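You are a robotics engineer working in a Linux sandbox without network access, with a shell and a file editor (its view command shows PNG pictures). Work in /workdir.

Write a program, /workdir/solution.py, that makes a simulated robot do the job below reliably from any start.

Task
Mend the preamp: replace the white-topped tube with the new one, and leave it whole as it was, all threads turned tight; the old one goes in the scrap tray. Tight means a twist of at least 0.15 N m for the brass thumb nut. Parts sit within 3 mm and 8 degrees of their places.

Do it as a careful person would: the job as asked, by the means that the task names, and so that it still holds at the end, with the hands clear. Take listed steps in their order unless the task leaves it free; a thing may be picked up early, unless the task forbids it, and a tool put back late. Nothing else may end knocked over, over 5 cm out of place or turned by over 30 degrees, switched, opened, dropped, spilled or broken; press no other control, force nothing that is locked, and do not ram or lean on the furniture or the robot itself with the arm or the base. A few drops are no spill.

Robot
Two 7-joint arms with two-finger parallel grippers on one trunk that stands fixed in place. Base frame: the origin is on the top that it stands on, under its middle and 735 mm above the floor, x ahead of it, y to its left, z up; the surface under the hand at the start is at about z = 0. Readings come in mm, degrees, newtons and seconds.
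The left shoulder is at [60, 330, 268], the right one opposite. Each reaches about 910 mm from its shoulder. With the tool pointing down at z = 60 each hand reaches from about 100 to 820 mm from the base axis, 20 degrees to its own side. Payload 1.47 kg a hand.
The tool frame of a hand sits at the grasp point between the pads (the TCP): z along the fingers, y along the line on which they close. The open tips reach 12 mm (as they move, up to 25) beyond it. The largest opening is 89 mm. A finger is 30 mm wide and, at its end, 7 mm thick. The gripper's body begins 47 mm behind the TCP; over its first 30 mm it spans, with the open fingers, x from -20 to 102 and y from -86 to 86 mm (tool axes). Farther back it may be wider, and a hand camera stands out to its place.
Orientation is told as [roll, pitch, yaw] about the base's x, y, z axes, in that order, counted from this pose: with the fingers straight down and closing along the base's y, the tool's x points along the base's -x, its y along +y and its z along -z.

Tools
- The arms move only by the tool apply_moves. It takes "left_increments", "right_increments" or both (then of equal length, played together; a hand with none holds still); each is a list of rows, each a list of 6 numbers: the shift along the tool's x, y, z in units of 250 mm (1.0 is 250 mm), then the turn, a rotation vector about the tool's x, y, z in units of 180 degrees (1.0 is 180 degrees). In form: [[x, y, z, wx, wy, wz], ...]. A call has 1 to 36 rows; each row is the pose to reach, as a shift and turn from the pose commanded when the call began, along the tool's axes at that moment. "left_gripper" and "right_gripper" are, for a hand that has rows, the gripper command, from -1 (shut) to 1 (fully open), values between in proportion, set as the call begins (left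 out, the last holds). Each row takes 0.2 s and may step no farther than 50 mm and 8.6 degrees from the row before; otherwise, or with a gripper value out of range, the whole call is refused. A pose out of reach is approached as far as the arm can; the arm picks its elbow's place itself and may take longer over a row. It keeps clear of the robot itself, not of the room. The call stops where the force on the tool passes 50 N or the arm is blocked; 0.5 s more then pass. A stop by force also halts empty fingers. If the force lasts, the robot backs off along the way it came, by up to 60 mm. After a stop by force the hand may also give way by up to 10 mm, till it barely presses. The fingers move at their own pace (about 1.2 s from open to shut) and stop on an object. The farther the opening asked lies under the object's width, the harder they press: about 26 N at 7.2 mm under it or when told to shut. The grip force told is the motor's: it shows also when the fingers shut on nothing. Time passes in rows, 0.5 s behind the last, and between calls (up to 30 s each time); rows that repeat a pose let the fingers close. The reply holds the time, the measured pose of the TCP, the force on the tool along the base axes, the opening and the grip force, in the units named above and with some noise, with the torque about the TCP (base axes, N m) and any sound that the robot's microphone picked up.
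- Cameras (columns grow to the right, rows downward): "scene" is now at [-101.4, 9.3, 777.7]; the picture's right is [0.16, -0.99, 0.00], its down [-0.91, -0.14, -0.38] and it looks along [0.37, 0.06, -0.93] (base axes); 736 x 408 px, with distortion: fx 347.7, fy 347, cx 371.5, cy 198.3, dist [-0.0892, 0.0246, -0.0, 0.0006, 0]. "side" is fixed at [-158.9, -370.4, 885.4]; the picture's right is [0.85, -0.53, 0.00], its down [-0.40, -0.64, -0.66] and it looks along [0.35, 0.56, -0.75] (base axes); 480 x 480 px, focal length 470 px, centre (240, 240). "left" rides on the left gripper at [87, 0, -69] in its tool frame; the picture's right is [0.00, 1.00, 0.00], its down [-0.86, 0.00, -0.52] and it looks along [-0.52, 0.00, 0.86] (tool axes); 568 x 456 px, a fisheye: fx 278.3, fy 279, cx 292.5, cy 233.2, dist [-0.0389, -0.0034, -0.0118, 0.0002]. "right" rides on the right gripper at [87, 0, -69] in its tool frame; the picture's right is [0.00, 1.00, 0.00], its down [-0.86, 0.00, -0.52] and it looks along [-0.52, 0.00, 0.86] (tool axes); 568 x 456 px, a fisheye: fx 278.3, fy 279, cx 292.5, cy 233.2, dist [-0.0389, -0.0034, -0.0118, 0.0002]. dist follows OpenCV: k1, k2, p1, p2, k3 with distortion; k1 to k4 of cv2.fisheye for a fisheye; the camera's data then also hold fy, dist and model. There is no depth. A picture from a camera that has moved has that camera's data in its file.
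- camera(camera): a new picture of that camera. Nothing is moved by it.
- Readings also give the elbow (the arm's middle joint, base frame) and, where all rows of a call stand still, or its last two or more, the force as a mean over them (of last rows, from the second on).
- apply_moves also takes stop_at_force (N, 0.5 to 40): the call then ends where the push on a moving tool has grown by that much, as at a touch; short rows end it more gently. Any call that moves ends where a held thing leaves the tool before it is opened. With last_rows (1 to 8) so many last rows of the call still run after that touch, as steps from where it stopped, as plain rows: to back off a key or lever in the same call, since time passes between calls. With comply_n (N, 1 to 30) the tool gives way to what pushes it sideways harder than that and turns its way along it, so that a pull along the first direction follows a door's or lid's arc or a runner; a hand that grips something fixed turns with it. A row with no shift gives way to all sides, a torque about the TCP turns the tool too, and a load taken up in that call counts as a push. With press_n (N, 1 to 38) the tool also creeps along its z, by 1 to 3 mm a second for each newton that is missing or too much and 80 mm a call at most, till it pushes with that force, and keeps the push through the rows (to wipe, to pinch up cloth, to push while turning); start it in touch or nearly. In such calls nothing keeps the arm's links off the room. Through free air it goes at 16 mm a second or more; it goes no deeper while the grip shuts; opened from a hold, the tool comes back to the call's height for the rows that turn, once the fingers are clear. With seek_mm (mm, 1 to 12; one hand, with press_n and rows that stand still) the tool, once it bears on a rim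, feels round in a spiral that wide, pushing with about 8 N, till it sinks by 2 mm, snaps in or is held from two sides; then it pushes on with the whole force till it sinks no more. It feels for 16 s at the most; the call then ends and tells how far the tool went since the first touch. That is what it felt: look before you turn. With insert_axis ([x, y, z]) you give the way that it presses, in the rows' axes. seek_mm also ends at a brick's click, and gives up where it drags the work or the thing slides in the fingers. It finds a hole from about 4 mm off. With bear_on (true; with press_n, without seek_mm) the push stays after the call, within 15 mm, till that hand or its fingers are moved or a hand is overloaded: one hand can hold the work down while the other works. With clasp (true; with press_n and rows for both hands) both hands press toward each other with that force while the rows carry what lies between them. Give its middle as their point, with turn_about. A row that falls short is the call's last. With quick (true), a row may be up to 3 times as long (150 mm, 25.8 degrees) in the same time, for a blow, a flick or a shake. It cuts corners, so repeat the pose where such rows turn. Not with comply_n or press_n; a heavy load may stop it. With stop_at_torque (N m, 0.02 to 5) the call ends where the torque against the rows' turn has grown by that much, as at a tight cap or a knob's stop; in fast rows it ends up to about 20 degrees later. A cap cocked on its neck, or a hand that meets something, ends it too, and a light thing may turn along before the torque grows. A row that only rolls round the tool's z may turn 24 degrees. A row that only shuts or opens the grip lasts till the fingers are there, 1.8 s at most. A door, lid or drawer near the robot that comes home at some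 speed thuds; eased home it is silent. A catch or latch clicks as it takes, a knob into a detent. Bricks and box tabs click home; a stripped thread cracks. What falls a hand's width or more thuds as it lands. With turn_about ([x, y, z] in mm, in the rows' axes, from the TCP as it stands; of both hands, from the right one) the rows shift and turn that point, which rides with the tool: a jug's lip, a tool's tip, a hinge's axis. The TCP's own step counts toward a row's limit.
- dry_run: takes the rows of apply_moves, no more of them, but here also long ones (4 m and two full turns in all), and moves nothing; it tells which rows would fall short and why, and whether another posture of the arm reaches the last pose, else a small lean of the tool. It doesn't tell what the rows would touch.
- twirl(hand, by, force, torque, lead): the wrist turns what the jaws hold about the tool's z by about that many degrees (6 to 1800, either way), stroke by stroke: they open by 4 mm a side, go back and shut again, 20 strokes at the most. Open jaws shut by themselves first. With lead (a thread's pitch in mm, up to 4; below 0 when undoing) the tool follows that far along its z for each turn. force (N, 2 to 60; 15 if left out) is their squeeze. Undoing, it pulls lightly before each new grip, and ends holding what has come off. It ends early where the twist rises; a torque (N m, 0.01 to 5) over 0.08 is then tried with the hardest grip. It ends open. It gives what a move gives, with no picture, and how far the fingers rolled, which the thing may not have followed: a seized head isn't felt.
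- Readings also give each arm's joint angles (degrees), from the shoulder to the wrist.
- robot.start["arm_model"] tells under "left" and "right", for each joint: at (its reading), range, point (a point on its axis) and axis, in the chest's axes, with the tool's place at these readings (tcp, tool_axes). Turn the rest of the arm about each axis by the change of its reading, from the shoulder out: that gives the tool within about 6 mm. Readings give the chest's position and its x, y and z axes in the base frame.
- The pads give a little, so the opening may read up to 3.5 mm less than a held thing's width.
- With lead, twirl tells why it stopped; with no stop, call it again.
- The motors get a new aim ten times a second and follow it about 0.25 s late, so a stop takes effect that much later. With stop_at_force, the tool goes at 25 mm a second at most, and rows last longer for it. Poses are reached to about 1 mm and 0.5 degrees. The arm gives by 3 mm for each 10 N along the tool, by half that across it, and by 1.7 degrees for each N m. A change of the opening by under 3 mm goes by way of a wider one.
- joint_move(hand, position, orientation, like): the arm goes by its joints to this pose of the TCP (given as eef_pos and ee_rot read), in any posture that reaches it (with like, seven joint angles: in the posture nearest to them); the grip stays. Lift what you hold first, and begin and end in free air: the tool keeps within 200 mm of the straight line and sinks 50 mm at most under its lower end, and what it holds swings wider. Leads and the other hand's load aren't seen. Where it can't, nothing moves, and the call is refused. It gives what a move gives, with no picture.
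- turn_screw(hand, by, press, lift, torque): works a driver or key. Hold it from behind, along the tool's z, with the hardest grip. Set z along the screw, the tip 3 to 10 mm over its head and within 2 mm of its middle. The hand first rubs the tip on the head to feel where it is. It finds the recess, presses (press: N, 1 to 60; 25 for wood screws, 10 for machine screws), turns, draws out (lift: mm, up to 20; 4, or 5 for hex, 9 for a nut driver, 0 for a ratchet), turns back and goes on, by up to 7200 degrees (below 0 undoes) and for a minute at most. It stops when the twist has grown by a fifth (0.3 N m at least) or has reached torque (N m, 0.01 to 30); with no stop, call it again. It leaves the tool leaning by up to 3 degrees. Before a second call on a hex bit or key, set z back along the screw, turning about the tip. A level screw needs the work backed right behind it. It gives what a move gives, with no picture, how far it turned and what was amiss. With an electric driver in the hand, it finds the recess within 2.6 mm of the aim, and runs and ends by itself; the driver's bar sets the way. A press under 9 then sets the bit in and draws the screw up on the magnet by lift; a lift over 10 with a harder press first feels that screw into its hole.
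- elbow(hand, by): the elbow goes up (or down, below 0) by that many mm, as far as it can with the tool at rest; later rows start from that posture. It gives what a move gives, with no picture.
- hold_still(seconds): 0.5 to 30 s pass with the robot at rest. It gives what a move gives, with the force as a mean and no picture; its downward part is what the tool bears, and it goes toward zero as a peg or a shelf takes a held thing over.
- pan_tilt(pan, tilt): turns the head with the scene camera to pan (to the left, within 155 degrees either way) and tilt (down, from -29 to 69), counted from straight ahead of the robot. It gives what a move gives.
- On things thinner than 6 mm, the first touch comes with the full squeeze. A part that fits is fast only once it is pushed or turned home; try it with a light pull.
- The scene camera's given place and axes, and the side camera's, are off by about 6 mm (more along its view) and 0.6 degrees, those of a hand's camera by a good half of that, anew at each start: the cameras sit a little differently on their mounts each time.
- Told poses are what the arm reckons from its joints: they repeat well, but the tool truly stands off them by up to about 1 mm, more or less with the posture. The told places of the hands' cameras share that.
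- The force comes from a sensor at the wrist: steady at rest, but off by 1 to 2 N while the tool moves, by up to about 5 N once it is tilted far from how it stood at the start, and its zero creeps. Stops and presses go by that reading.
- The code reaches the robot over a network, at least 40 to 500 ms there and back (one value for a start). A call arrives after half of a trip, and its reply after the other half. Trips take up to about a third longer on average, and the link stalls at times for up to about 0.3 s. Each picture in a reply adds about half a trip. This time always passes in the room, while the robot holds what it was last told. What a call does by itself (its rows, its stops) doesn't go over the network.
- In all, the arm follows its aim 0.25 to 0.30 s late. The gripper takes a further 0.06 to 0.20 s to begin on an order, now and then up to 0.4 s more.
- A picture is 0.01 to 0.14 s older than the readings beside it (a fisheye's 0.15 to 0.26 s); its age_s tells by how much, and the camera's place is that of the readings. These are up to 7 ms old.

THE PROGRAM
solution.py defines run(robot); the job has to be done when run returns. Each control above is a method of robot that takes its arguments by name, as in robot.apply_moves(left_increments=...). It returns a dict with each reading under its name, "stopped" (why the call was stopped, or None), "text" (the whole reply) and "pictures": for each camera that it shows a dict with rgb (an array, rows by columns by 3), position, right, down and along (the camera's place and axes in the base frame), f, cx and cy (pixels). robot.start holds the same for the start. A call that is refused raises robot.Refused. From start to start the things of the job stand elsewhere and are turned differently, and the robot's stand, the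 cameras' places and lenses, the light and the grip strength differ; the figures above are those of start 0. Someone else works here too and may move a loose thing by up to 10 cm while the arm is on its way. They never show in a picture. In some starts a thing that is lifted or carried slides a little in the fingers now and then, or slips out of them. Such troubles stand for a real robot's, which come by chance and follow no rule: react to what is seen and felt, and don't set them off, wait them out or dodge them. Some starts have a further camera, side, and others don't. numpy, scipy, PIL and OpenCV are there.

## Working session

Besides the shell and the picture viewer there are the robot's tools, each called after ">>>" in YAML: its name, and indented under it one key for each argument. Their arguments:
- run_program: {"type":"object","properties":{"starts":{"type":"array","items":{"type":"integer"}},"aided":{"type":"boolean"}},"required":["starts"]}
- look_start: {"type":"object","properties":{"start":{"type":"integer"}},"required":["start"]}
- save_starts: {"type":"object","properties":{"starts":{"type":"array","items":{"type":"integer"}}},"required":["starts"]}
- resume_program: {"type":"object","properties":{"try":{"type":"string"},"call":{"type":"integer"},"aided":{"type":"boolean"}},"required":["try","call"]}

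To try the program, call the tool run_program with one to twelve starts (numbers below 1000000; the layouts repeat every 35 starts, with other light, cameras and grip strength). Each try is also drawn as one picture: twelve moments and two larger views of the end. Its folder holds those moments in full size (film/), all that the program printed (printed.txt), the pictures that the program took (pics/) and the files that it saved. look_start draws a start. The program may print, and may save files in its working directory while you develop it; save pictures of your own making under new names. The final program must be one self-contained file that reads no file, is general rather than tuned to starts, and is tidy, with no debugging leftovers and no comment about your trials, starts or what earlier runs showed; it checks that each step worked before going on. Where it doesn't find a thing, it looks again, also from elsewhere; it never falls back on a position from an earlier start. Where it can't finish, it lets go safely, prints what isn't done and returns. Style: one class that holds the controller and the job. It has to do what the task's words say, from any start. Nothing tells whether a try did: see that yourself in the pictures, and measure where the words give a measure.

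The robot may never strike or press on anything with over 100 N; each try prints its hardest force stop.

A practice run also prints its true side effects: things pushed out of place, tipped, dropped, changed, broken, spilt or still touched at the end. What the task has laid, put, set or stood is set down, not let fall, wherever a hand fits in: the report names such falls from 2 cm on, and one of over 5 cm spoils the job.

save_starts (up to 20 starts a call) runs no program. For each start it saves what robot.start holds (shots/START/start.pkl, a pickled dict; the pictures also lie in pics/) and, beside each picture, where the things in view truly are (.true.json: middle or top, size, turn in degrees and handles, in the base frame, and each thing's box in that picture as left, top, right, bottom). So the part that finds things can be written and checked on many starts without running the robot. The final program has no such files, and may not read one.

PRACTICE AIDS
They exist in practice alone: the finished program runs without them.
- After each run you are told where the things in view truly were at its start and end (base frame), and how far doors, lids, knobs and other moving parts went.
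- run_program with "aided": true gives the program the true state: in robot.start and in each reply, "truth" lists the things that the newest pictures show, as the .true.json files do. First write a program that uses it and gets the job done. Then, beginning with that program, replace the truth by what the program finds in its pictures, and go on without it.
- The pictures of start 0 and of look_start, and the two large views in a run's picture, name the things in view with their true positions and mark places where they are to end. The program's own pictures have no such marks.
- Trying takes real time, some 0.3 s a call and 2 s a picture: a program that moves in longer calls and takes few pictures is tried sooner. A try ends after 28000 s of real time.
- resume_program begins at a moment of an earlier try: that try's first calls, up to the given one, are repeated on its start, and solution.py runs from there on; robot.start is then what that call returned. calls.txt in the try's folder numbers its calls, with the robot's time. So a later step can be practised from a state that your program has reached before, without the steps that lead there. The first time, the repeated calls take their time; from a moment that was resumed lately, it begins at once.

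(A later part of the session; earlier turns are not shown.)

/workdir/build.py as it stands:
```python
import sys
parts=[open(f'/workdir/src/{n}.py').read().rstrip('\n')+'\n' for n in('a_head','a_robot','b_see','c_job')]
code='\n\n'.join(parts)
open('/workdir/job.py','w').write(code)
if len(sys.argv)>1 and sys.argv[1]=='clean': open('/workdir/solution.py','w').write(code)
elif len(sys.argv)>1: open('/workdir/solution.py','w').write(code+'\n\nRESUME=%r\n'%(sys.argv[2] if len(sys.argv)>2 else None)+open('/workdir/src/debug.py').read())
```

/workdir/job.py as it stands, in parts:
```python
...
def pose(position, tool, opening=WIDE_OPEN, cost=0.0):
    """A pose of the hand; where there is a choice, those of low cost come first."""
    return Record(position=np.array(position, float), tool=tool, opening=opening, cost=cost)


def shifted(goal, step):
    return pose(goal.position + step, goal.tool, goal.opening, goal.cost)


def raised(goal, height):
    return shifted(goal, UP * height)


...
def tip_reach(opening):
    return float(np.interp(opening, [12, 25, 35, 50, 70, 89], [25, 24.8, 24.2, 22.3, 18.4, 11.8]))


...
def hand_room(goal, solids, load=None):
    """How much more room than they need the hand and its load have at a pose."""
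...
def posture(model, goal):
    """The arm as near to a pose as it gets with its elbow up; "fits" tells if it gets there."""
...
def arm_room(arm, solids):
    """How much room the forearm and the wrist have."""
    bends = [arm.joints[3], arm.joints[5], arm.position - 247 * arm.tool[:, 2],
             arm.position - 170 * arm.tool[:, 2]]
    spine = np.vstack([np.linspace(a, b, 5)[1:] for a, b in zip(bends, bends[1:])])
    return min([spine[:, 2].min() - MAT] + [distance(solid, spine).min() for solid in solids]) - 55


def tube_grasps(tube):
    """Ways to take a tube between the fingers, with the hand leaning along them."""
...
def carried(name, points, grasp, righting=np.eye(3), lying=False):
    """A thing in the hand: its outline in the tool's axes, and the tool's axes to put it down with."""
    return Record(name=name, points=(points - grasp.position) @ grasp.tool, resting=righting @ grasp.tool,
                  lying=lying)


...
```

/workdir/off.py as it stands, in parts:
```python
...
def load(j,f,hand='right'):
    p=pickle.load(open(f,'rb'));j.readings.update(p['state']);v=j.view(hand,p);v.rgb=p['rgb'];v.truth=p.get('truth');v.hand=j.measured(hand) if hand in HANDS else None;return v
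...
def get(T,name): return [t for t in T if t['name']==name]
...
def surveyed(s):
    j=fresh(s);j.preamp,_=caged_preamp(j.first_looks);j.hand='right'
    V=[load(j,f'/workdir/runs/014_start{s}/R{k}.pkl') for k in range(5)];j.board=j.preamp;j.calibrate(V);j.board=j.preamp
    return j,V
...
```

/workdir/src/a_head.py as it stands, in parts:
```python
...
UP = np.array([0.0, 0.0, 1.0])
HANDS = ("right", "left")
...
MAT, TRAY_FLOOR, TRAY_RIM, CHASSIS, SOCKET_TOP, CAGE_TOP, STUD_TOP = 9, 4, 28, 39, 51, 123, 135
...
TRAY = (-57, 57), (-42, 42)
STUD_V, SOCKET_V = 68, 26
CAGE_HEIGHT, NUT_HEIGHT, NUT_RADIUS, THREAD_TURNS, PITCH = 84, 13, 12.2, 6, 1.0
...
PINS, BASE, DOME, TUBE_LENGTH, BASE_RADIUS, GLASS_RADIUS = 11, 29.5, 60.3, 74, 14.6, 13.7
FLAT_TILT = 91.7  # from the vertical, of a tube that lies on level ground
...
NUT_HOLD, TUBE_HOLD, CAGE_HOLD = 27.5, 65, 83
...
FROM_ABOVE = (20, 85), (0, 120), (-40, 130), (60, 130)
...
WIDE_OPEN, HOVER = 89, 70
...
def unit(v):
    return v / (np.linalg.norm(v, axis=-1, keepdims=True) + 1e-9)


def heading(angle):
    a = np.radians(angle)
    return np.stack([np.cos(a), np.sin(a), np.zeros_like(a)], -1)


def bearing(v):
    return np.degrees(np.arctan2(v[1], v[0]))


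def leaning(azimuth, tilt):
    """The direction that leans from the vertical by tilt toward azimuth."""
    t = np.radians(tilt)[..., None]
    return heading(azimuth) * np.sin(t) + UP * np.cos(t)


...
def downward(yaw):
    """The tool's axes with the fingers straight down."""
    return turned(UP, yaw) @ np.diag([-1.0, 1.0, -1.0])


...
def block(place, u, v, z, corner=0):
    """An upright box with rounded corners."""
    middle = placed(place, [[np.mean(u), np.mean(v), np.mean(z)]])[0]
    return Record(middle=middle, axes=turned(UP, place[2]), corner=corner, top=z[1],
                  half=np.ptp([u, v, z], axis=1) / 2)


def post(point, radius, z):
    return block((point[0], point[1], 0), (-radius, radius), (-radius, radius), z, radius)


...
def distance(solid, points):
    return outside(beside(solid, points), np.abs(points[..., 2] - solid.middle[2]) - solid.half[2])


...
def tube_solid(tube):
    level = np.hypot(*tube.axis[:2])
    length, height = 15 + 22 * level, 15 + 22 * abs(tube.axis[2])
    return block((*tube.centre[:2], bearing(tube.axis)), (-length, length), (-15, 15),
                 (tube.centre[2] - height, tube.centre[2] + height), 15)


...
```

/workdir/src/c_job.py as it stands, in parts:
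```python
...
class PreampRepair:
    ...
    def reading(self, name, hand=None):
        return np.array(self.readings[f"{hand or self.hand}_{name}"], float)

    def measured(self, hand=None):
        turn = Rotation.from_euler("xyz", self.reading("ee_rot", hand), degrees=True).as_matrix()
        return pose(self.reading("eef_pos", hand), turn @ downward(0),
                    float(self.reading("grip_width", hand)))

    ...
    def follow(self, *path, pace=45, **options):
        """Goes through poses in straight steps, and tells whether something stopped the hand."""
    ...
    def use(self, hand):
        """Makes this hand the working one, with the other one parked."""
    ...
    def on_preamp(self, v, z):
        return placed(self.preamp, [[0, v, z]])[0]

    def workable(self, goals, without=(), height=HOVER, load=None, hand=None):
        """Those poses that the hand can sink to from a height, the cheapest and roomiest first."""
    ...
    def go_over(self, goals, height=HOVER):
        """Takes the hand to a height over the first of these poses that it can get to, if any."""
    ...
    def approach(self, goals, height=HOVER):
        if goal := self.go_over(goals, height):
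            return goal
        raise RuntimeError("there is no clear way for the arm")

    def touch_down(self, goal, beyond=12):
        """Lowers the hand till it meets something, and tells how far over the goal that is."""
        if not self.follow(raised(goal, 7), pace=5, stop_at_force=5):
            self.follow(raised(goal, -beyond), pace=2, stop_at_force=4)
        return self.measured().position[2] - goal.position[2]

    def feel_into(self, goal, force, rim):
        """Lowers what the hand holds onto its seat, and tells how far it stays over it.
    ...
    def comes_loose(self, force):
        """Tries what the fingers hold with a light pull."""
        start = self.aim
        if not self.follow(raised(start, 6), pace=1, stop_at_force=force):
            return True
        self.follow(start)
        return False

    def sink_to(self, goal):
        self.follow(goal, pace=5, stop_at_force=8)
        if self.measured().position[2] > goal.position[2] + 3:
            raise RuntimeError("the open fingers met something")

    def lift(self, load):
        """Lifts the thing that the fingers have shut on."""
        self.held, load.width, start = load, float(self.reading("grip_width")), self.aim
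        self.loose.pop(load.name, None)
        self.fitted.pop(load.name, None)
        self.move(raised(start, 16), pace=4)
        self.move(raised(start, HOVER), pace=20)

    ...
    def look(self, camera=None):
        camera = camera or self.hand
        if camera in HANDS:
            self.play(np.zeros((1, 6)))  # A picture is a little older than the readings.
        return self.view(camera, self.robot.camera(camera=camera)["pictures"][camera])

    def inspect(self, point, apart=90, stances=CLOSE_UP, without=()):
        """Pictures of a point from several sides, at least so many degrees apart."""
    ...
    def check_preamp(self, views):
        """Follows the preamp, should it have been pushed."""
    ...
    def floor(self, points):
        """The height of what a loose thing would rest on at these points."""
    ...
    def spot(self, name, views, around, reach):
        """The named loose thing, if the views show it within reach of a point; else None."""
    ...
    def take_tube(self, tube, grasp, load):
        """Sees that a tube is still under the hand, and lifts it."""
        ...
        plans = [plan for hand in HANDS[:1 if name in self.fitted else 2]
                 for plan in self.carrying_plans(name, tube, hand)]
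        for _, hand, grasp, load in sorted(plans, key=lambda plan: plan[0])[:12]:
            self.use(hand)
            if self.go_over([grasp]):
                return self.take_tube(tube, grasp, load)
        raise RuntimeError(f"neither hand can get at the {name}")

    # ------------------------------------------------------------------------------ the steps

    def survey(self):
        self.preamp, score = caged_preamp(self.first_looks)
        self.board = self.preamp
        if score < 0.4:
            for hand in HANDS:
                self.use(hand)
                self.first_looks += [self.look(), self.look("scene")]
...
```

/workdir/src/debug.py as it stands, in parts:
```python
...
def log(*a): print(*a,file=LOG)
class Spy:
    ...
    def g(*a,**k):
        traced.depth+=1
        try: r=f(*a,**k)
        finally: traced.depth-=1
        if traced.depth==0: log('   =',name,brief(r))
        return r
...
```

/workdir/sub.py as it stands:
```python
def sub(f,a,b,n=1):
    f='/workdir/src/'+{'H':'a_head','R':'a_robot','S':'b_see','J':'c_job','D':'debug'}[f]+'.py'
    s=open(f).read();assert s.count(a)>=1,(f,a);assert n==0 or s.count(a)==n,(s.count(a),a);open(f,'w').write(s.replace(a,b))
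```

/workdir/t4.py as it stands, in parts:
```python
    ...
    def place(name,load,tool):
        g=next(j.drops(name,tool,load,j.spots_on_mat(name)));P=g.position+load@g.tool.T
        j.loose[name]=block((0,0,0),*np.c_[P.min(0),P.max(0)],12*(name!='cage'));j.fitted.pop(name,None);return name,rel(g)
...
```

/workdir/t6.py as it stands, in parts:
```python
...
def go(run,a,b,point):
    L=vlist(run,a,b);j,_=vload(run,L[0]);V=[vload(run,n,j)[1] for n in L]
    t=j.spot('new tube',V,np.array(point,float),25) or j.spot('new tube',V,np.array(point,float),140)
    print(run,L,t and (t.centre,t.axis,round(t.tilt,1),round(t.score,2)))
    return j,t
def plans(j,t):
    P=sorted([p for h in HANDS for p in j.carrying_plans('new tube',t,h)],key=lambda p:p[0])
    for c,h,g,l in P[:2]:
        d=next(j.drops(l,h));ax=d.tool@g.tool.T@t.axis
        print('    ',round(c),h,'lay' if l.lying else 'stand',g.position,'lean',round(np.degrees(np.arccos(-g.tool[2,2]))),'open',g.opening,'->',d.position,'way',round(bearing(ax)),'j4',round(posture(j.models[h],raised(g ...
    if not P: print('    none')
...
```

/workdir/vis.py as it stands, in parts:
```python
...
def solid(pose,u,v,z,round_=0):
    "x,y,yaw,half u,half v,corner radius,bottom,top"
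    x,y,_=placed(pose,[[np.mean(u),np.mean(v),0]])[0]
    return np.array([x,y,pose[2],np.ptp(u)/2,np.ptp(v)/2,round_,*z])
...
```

View /workdir/start0/pics/000_side.png

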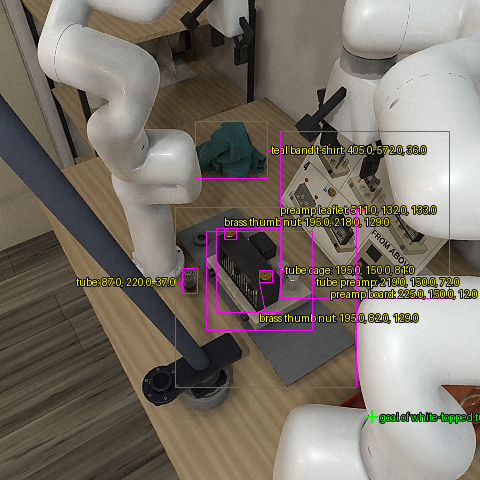

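```bash
cd /workdir && python3 - <<'E'
from sub import sub
sub('J','''                views = (self.inspect(np.r_[point[:2], MAT + CAGE_HEIGHT + 20], apart, FROM_ABOVE)
                         if name == "cage" else self.inspect(point, apart, without=[name]))
                found = self.spot(name, views, point, 25) or self.spot(name, views, point, 140)
''','''                views = [] if name == "cage" else self.inspect(point, apart, without=[name])
                if len(views) < 2:
                    views += self.inspect(np.r_[point[:2], CAGE_TOP - 10 if name == "cage" else STUD_TOP],
                                          apart, FROM_ABOVE)
                found = self.spot(name, views, point, 25)
                if not found or found.score < 0.3:
                    found = self.spot(name, views, point, 140)
''')
sub('J','''        views = [self.look() for goal in chosen if self.go_over([goal], 0)]
        if not views:
            raise RuntimeError("there is no place to look from")
        return views

    def overview(self):
        return self.inspect(self.on_preamp(0, CAGE_TOP + NUT_HEIGHT + 2), stances=FROM_ABOVE)
''','''        return [self.look() for goal in chosen if self.go_over([goal], 0)]

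    def overview(self, apart=90):
        if views := self.inspect(self.on_preamp(0, STUD_TOP + 3), apart, FROM_ABOVE):
            return views
        raise RuntimeError("there is no place to look from")
''')
sub('J','self.check_preamp(self.inspect(self.on_preamp(0, CAGE_TOP + 2), 120, FROM_ABOVE))','self.check_preamp(self.overview(120))',2)
sub('J','views = self.inspect(self.on_preamp(0, STUD_TOP), 90, FROM_ABOVE)','views = self.overview()')
sub('J','''        solids = self.solids(name, "tray")
        if name == "tray":
            found''','''        solids = self.solids(name, "tray", "left stud", "right stud")
        if not views:
            found = None
        elif name == "tray":
            found''')
sub('J','''        things = dict(self.loose)
''','''        things = {name: post(self.on_preamp(v, 0), 3, (CHASSIS, STUD_TOP))
                  for name, v in (("left stud", STUD_V), ("right stud", -STUD_V))} | self.loose
        # Leaflet and shirts may begin right behind the mat, but not where a part is seen to lie.
        back = max([140] + [(self.last_seen[name] - np.r_[board[:2], 0]) @ heading(board[2]) + 45
                            for name in self.last_seen if name != "tray"])
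''')
sub('J','''                + [post(self.on_preamp(v, 0), 4, (CHASSIS, CAGE_TOP)) for v in (STUD_V, -STUD_V)]
''','''                + [post(self.on_preamp(v, 0), 4, (CHASSIS, CAGE_TOP - 2)) for v in (STUD_V, -STUD_V)]
''')
sub('J','(140 + 40 * k, 400)','(back + 40 * k, 500)')
sub('S','''return Record(centre=np.r_[place[:2], TRAY_RIM], solid=block(place, *TRAY, (0, TRAY_RIM), 10))''','''return Record(centre=np.r_[place[:2], TRAY_RIM], score=score, solid=block(place, *TRAY, (0, TRAY_RIM), 10))''')
sub('S','''        top, _ = max(fits, key=lambda fit: fit[1])
        return Record(centre=top, solid''','''        top, score = max(fits, key=lambda fit: fit[1])
        return Record(centre=top, score=score, solid''')
# nudge
sub('J','''                return self.take_tube(tube, grasp, load)
        raise RuntimeError(f"neither hand can get at the {name}")
''','''                return self.take_tube(tube, grasp, load)
        if name not in self.fitted:
            self.nudge(name, tube_shape(tube.centre, tube.axis), tube.axis)
        raise RuntimeError(f"the fingers found no room round the {name}")

    def nudge(self, name, points, axis):
        """Pushes a thing toward free room with the shut fingers, along its axis if that does."""
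        centre, ground = (points.min(0) + points.max(0)) / 2, points[:, 2].min()
        solids, pushes = self.solids(name), []
        walls = [solid for solid in solids if solid.top > ground + 5]
        for way in range(0, 360, 15):
            step = heading(way)
            rooms = [min(distance(wall, points + length * step).min() for wall in walls)
                     for length in np.linspace(0, NUDGE, 5)]
            behind = centre + step * (((points - centre) @ step).min() - 12)
            if min(rooms) > min(rooms[0], 2) - 1:
                pushes += [pose(np.r_[behind[:2], max(ground, self.floor(behind)) + 29], downward(way + side), 0,
                                30 - min(rooms[-1], 22) - 8 * abs(step @ axis)) for side in (90, -90)]
        for hand in sorted(HANDS, key=lambda hand: hand != self.hand):
            for start in islice(self.workable(pushes, hand=hand), 10):
                end = shifted(start, unit((centre - start.position) * [1, 1, 0]) * (NUDGE + 5))
                if hand_room(end, solids) > 0:
                    self.use(hand)
                    if self.go_over([start]):
                        self.sink_to(start)
                        self.follow(end, pace=3, stop_at_force=8)
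                        return self.follow(shifted(self.aim, (start.position - end.position) / 8))
''')
sub('H','WIDE_OPEN, HOVER = 89, 70','WIDE_OPEN, HOVER, NUDGE = 89, 70, 36')
sub('J','''        grasp = self.approach(self.workable(
            [pose(nut.centre + UP * (NUT_HOLD - NUT_HEIGHT), downward(yaw), 40) for yaw in range(0, 360, 15)],
            [name]))
''','''        grasp = self.go_over(self.workable(
            [pose(nut.centre + UP * (NUT_HOLD - NUT_HEIGHT), downward(yaw), opening, 40 - opening)
             for yaw in range(0, 360, 15) for opening in (40, 32)], [name]))
        if not grasp:
            self.nudge(name, nut_shape(nut.centre), UP)
            raise RuntimeError(f"the fingers found no room round the {name}")
''')
sub('J','''        outline = [NUT_RADIUS * heading(np.arange(0, 360, 45)) + UP * z for z in (0, NUT_HEIGHT)]
        self.lift(carried(name, grasp.position - UP * NUT_HOLD + np.vstack(outline), grasp))
''','''        self.lift(carried(name, nut_shape(grasp.position - UP * (NUT_HOLD - NUT_HEIGHT)), grasp))
''')
sub('H','''def tube_shape(''','''def nut_shape(top):
    return np.vstack([top + NUT_RADIUS * heading(np.arange(0, 360, 45)) - UP * z for z in (0, NUT_HEIGHT)])


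def tube_shape(''')
sub('J','''        if self.feel_into(goal, 20, 3) > 8 or self.comes_loose(3):''','''        if self.feel_into(goal, 20, 8) > 3:
            self.feel_into(goal, 20, 3)
        if self.measured().position[2] > seat[2] + 8 or self.comes_loose(3):''')
sub('J','''        if self.held or self.reading("grasp_force") > 5:''','''        if self.held or self.reading("grasp_force") > 5 and opening > 5:''')
sub('D',"            return rep\n","""                if rep.get('truth') and 140<rep[h+'_eef_pos'][2]<160 and 20<rep[h+'_grip_width']<37: log('      nuts',[(int(t['centre'][1]),int(t['yaw'])) for t in rep['truth'] if 'nut' in t['name'] and t['centre'][2]>120])
                if rep[h+'_elbow'][2]<330: log('      LOW elbow',rep[h+'_elbow'])
            return rep
""")
sub('D','if len(fails)>5 or fails.count(words)>2','if len(fails)>6 or fails.count(words)>3')
sub('D','s.n>1500','s.n>1300')
E
python3 build.py; sed -i 's/np.arccos(-g.tool\[2,2\])/np.arccos(min(1,-g.tool[2,2]))/; s/t=j.spot(.new tube.,V,np.array(point,float),25) or /t=/' t6.py; python3 t6.py
```

```text
026_start24 [52] (array([154.92, 403.33,  14.39]), array([-0.87,  0.49, -0.03]), np.float64(91.7), np.float64(0.31))
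     59 right lay [172.41 393.43  32.23] lean 15 open 42 -> [305.75  14.99  41.61] way -125 j4 42
     60 right lay [174.93 392.01  33.37] lean 30 open 54 -> [294.45   9.35  42.75] way -155 j4 54
026_start10 [203, 207, 212, 216] (array([355.84,  29.  ,  24.42]), array([-0.98,  0.13,  0.12]), np.float64(82.9), np.float64(0.23))
     42 left lay [345.01  30.38  40.07] lean 0 open 54 -> [276.32  46.36  37.53] way -125 j4 138
     44 left lay [356.83  28.87  38.59] lean 0 open 54 -> [283.2   56.19  37.88] way -125 j4 137
026_start10 [48, 52, 57, 61] (array([331.72, 597.3 ,  14.39]), array([ 0.87, -0.49, -0.03]), np.float64(91.7), np.float64(0.48))
     44 left lay [316.89 605.6   29.2 ] lean 0 open 54 -> [293.63  71.07  38.57] way -125 j4 146
     45 left lay [328.14 599.31  31.76] lean 15 open 54 -> [296.27  50.55  41.14] way -125 j4 148
026_start2 [52, 56, 61] (array([337.4 , 329.35,  36.92]), array([ 0.27, -0.71,  0.65]), np.float64(49.3), np.float64(0.42))
     52 left lay [331.74 344.31  37.42] lean 15 open 42 -> [289.25  17.83  33.83] way -125 j4 168
     52 left lay [331.74 344.31  37.42] lean 15 open 42 -> [289.25  17.83  33.83] way -125 j4 168
026_start24 [100, 104, 108, 112] (array([338.1 ,  -6.18,  23.39]), array([ 0.16,  0.99, -0.03]), np.float64(91.7), np.float64(0.47))
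     52 right lay [339.87   4.67  37.36] lean 0 open 42 -> [277.88  -0.5   37.7 ] way -125 j4 134
     53 right lay [334.87 -26.02  41.23] lean 15 open 42 -> [305.74  15.    41.57] way -125 j4 150
6 [240.0, 283.0, 35.0] 57 (array([239.31, 282.36,  35.03]), array([-0.31, -0.74,  0.59]), np.float64(53.5), np.float64(0.39))
     56 left lay [246.92 300.49  35.31] lean 30 open 54 -> [240.86 -29.64  35.03] way -125 j4 169
     56 left lay [246.92 300.49  35.31] lean 30 open 54 -> [240.86 -29.64  35.03] way -125 j4 169
18 [209.0, 291.0, 23.0] 92 (array([208.38, 291.18,  23.39]), array([-0.78, -0.62, -0.03]), np.float64(91.7), np.float64(0.49))
     61 right lay [221.73 301.7   38.2 ] lean 0 open 36 -> [242.45 -27.85  38.54] way -125 j4 75
     61 right lay [211.61 293.72  40.76] lean 15 open 36 -> [245.08 -48.39  41.1 ] way -125 j4 53
22 [244.0, 339.0, 23.0] 92 (array([242.2 , 337.69,  24.71]), array([-0.71, -0.68,  0.18]), np.float64(79.6), np.float64(0.44))
    none
```

```bash
cd /workdir && python3 - <<'E'
from sub import sub
sub('J','''    def solids(self, *without):
''','''    def solids(self, *without, back=140):
''')
sub('J','''        back = max([140] + [''','''        back = max([back] + [''')
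sub('J','''"left stud", "right stud")
        if not views''','''"left stud", "right stud", back=190)
        if not views''')
sub('J','self.solids(load.name, "tray"))','self.solids(load.name, "tray", back=190))')
E
python3 build.py dev; python3 - <<'E'
from t6 import *
j,t=go('026_start10',200,217,(337,35,46))
if t: plans(j,t)
j,V=surveyed(22);t=Record(centre=np.array([244,339,23.4]),axis=leaning(224,FLAT_TILT),tilt=FLAT_TILT);j.loose['new tube']=tube_solid(t)
plans(j,t)
j.use=lambda h:setattr(j,'hand',h)
def go_over(g): print(j.hand,g[0].position,bearing(g[0].tool[:,1]),g[0].cost);return None
j.go_over=go_over
j.nudge('new tube',tube_shape(t.centre,t.axis),t.axis)
E
```

```text
026_start10 [203, 207, 212, 216] (array([388.  ,  26.2 ,  19.42]), array([ 0.96, -0.1 , -0.25]), np.float64(104.2), np.float64(0.43))
     43 right lay [387.04  26.3   33.96] lean 0 open 54 -> [296.23  50.55  37.58] way -125 j4 124
     45 left lay [387.04  26.3   33.96] lean 0 open 54 -> [296.23  50.55  37.58] way -125 j4 132
    none
```

```bash
cd /workdir && python3 - <<'E'
from sub import sub
s=open('src/c_job.py').read()
a=s.index("    def nudge(");b=s.index("    # ------------------------------------------------------------------------------ the steps")
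s=s[:a]+'''    def drag(self, name, points, top, axis):
        """Drags a thing toward free room with the shut fingers on its top, along its axis if that does."""
        solids, steps = self.solids(name), []
        walls = [solid for solid in solids if solid.top > points[:, 2].min() + 5]
        for step in DRAG * heading(np.arange(0, 360, 15)):
            rooms = [min(distance(wall, points + share * step).min() for wall in walls)
                     for share in np.linspace(0, 1, 5)]
            if min(rooms) > min(rooms[0], 2) - 1:
                steps.append((min(rooms[-1], 22) + abs(step @ axis) / 3, step))
        starts = [pose(top + UP * tip_reach(0), downward(bearing(axis) + turn), 0, abs(np.cos(np.radians(turn))))
                  for turn in range(0, 360, 30)]
        for _, step in sorted(steps, key=lambda rated: -rated[0]):
            for hand in sorted(HANDS, key=lambda hand: hand != self.hand):
                goals = [start for start in self.workable(starts, [name], hand=hand)
                         if hand_room(shifted(start, step), solids) > 0]
                if goals:
                    self.use(hand)
                    if -8 < self.touch_down(self.approach(goals), 8) < 8:
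                        self.follow(shifted(self.aim, step), pace=2, press_n=4)
                    return

'''+s[b:]
open('src/c_job.py','w').write(s)
sub('H','HOVER, NUDGE = 89, 70, 36','HOVER, DRAG = 89, 70, 36')
sub('J','self.nudge(name, tube_shape(tube.centre, tube.axis), tube.axis)','self.drag(name, tube_shape(tube.centre, tube.axis), tube.centre + UP * GLASS_RADIUS, tube.axis)')
sub('J','self.nudge(name, nut_shape(nut.centre), UP)','self.drag(name, nut_shape(nut.centre), nut.centre, UP)')
E
python3 build.py dev; python3 - <<'E'
from t6 import *
j,V=surveyed(22);t=Record(centre=np.array([244,339,23.4]),axis=leaning(224,FLAT_TILT),tilt=FLAT_TILT);j.loose['new tube']=tube_solid(t)
j.use=lambda h:setattr(j,'hand',h)
def ap(g): print(j.hand,g[0].position,bearing(g[0].tool[:,1]),g[0].cost);j.aim=g[0];return g[0]
j.approach=ap;j.touch_down=lambda *a:0;j.follow=lambda g,**k:print(g.position)
j.drag('new tube',tube_shape(t.centre,t.axis),t.centre+UP*13.7,t.axis)
E
```

```text
(no output)
```

```bash
cd /workdir && python3 - <<'E'
from t6 import *
j,V=surveyed(22);t=Record(centre=np.array([244,339,23.4]),axis=leaning(224,FLAT_TILT),tilt=FLAT_TILT);j.loose['new tube']=tube_solid(t)
print(j.preamp,j.board)
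name='new tube';points=tube_shape(t.centre,t.axis);solids=j.solids(name)
walls=[s for s in solids if s.top>points[:,2].min()+5]
for w in range(0,360,30):
    step=36*heading(w);print(w,np.array([min(distance(wall,points+sh*step).min() for wall in walls) for sh in np.linspace(0,1,5)]))
for turn in range(0,360,30):
    g=pose(t.centre+UP*38.7,downward(224+turn),0);print(turn,round(hand_room(g,solids)),[(posture(j.models[h],g).fits,round(arm_room(posture(j.models[h],g),solids))) for h in HANDS])
E
```

```text
[244.51 198.84   0.11] [244.51 198.84   0.11]
0 [ 5.7   7.35  7.33  5.39 -1.11]
30 [ 5.7   6.24  9.39  0.95 -5.05]
60 [ 5.7   1.59  0.65 -2.37 -2.98]
90 [ 5.7  -2.14 -2.82 -3.15 -3.15]
120 [ 5.7  -2.19 -2.82 -3.37 -4.17]
150 [ 5.7  -1.64 -3.37 -5.22 -6.58]
180 [ 5.7  -1.64 -2.44 -5.34 -6.58]
210 [ 5.7   1.88 -1.61 -4.49 -6.36]
240 [  5.7   -0.42  -8.21 -14.39 -14.6 ]
270 [  5.7   -1.63 -10.63 -14.85 -14.85]
300 [  5.7   -0.44  -8.24 -14.45 -14.85]
330 [  5.7    2.85  -1.66  -6.18 -10.69]
0 -3 [(np.True_, 57), (np.False_, -26)]
30 7 [(np.True_, 57), (np.False_, -26)]
60 7 [(np.True_, 57), (np.False_, -26)]
90 -2 [(np.True_, 57), (np.False_, -26)]
120 -6 [(np.True_, 57), (np.False_, -26)]
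150 -9 [(np.True_, 57), (np.False_, -26)]
180 -14 [(np.True_, 57), (np.False_, -26)]
210 -12 [(np.False_, 57), (np.False_, -26)]
240 -12 [(np.True_, 57), (np.False_, -26)]
270 -13 [(np.True_, 57), (np.False_, -26)]
300 -10 [(np.True_, 57), (np.False_, -26)]
330 -6 [(np.True_, 57), (np.False_, -26)]
```

```bash
cd /workdir && python3 - <<'E'
from t6 import *
j,V=surveyed(22);t=Record(centre=np.array([244,339,23.4]),axis=leaning(224,FLAT_TILT),tilt=FLAT_TILT);j.loose['new tube']=tube_solid(t)
name='new tube';points=tube_shape(t.centre,t.axis);solids=j.solids(name)
walls=[s for s in solids if s.top>points[:,2].min()+5]
G=tube_grasps(t)
for up in(0,6,9,12,14):
    R=[hand_room(raised(g,up),solids) for g in G];k=np.argmax(R);print('up',up,round(max(R),1),G[k].position,G[k].opening,np.sum(np.array(R)>0),len(list(islice(j.workable([raised(g,up) for g in G],[name]),10))))
for L in(14,22,30,40):
  for w in range(-45,61,15):
    step=L*heading(w)
    if min(distance(wall,points+sh*step).min() for wall in walls for sh in np.linspace(0,1,5))>0:
        R=[hand_room(shifted(g,step),solids) for g in G];print(L,w,round(max(R),1),np.sum(np.array(R)>0))
E
```

```text
up 0 -2.8 [241.9  339.98  37.96] 46 0 0
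up 6 -0.6 [241.9  339.98  37.96] 46 0 0
up 9 0.1 [250.53 348.31  38.32] 46 1 0
up 12 3.0 [250.53 348.31  38.32] 46 55 3
up 14 5.0 [250.53 348.31  38.32] 46 67 4
14 -30 3.5 10
14 -15 4.0 8
14 0 2.0 5
14 15 -0.5 0
14 30 -1.9 0
14 45 -2.4 0
14 60 -2.8 0
22 -15 7.8 18
22 0 7.5 25
22 15 3.6 19
22 30 1.3 5
22 45 0.9 1
30 0 11.1 30
30 45 3.2 10
```

```bash
cd /workdir && python3 - <<'E'
from sub import sub
s=open('src/c_job.py').read()
a=s.index("    def drag(");b=s.index("    # ------------------------------------------------------------------------------ the steps")
s=s[:a]+'''    def drag(self, name, points, top, grasps):
        """Drags a thing, with the shut fingers on its top, to where there is room for a grasp."""
        solids, steps = self.solids(name), []
        walls = [solid for solid in solids if solid.top > points[:, 2].min() + 5]
        for step in np.vstack([length * heading(np.arange(0, 360, 15)) for length in (20, 30, 45)]):
            gaps = [min(distance(wall, points + share * step).min() for wall in walls)
                    for share in np.linspace(0, 1, 5)]
            if min(gaps) > min(gaps[0], 2) - 1:
                steps.append((max(hand_room(shifted(grasp, step), solids) for grasp in grasps[::5]), step))
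        starts = [pose(top + UP * tip_reach(0), downward(yaw), 0) for yaw in range(0, 360, 15)]
        for _, step in sorted(steps, key=lambda rated: -rated[0])[:12]:
            goals = [start for start in starts if hand_room(shifted(start, step), solids) > 0]
            for hand in sorted(HANDS, key=lambda hand: hand != self.hand):
                if any(self.workable(goals, [name], hand=hand)):
                    self.use(hand)
                    if abs(self.touch_down(self.approach(self.workable(goals, [name])), 8)) < 7:
                        self.follow(shifted(self.aim, step), pace=2, press_n=4)
                    return

'''+s[b:]
open('src/c_job.py','w').write(s)
sub('H','WIDE_OPEN, HOVER, DRAG = 89, 70, 36','WIDE_OPEN, HOVER = 89, 70')
sub('J','tube.centre + UP * GLASS_RADIUS, tube.axis)','tube.centre + UP * GLASS_RADIUS, tube_grasps(tube))')
sub('J','''        grasp = self.go_over(self.workable(
            [pose(nut.centre + UP * (NUT_HOLD - NUT_HEIGHT), downward(yaw), opening, 40 - opening)
             for yaw in range(0, 360, 15) for opening in (40, 32)], [name]))
        if not grasp:
            self.drag(name, nut_shape(nut.centre), nut.centre, UP)
''','''        grasps = [pose(nut.centre + UP * (NUT_HOLD - NUT_HEIGHT), downward(yaw), opening, 40 - opening)
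                  for yaw in range(0, 360, 15) for opening in (40, 32)]
        grasp = self.go_over(self.workable(grasps, [name]))
        if not grasp:
            self.drag(name, nut_shape(nut.centre), nut.centre, grasps)
''')
E
python3 build.py dev; python3 - <<'E'
from t6 import *
j,V=surveyed(22);t=Record(centre=np.array([244,339,23.4]),axis=leaning(224,FLAT_TILT),tilt=FLAT_TILT);j.loose['new tube']=tube_solid(t)
j.use=lambda h:setattr(j,'hand',h)
def ap(g): g=next(g);print(j.hand,g.position,bearing(g.tool[:,1]),g.cost);j.aim=g;return g
j.approach=ap;j.touch_down=lambda *a:0;j.follow=lambda g,**k:print(g.position)
j.drag('new tube',tube_shape(t.centre,t.axis),t.centre+UP*13.7,tube_grasps(t))
E
```

```text
right [244.  339.   62.1] -1.2722218725854067e-14 4.724321742441255
[274.  339.   62.1]
```

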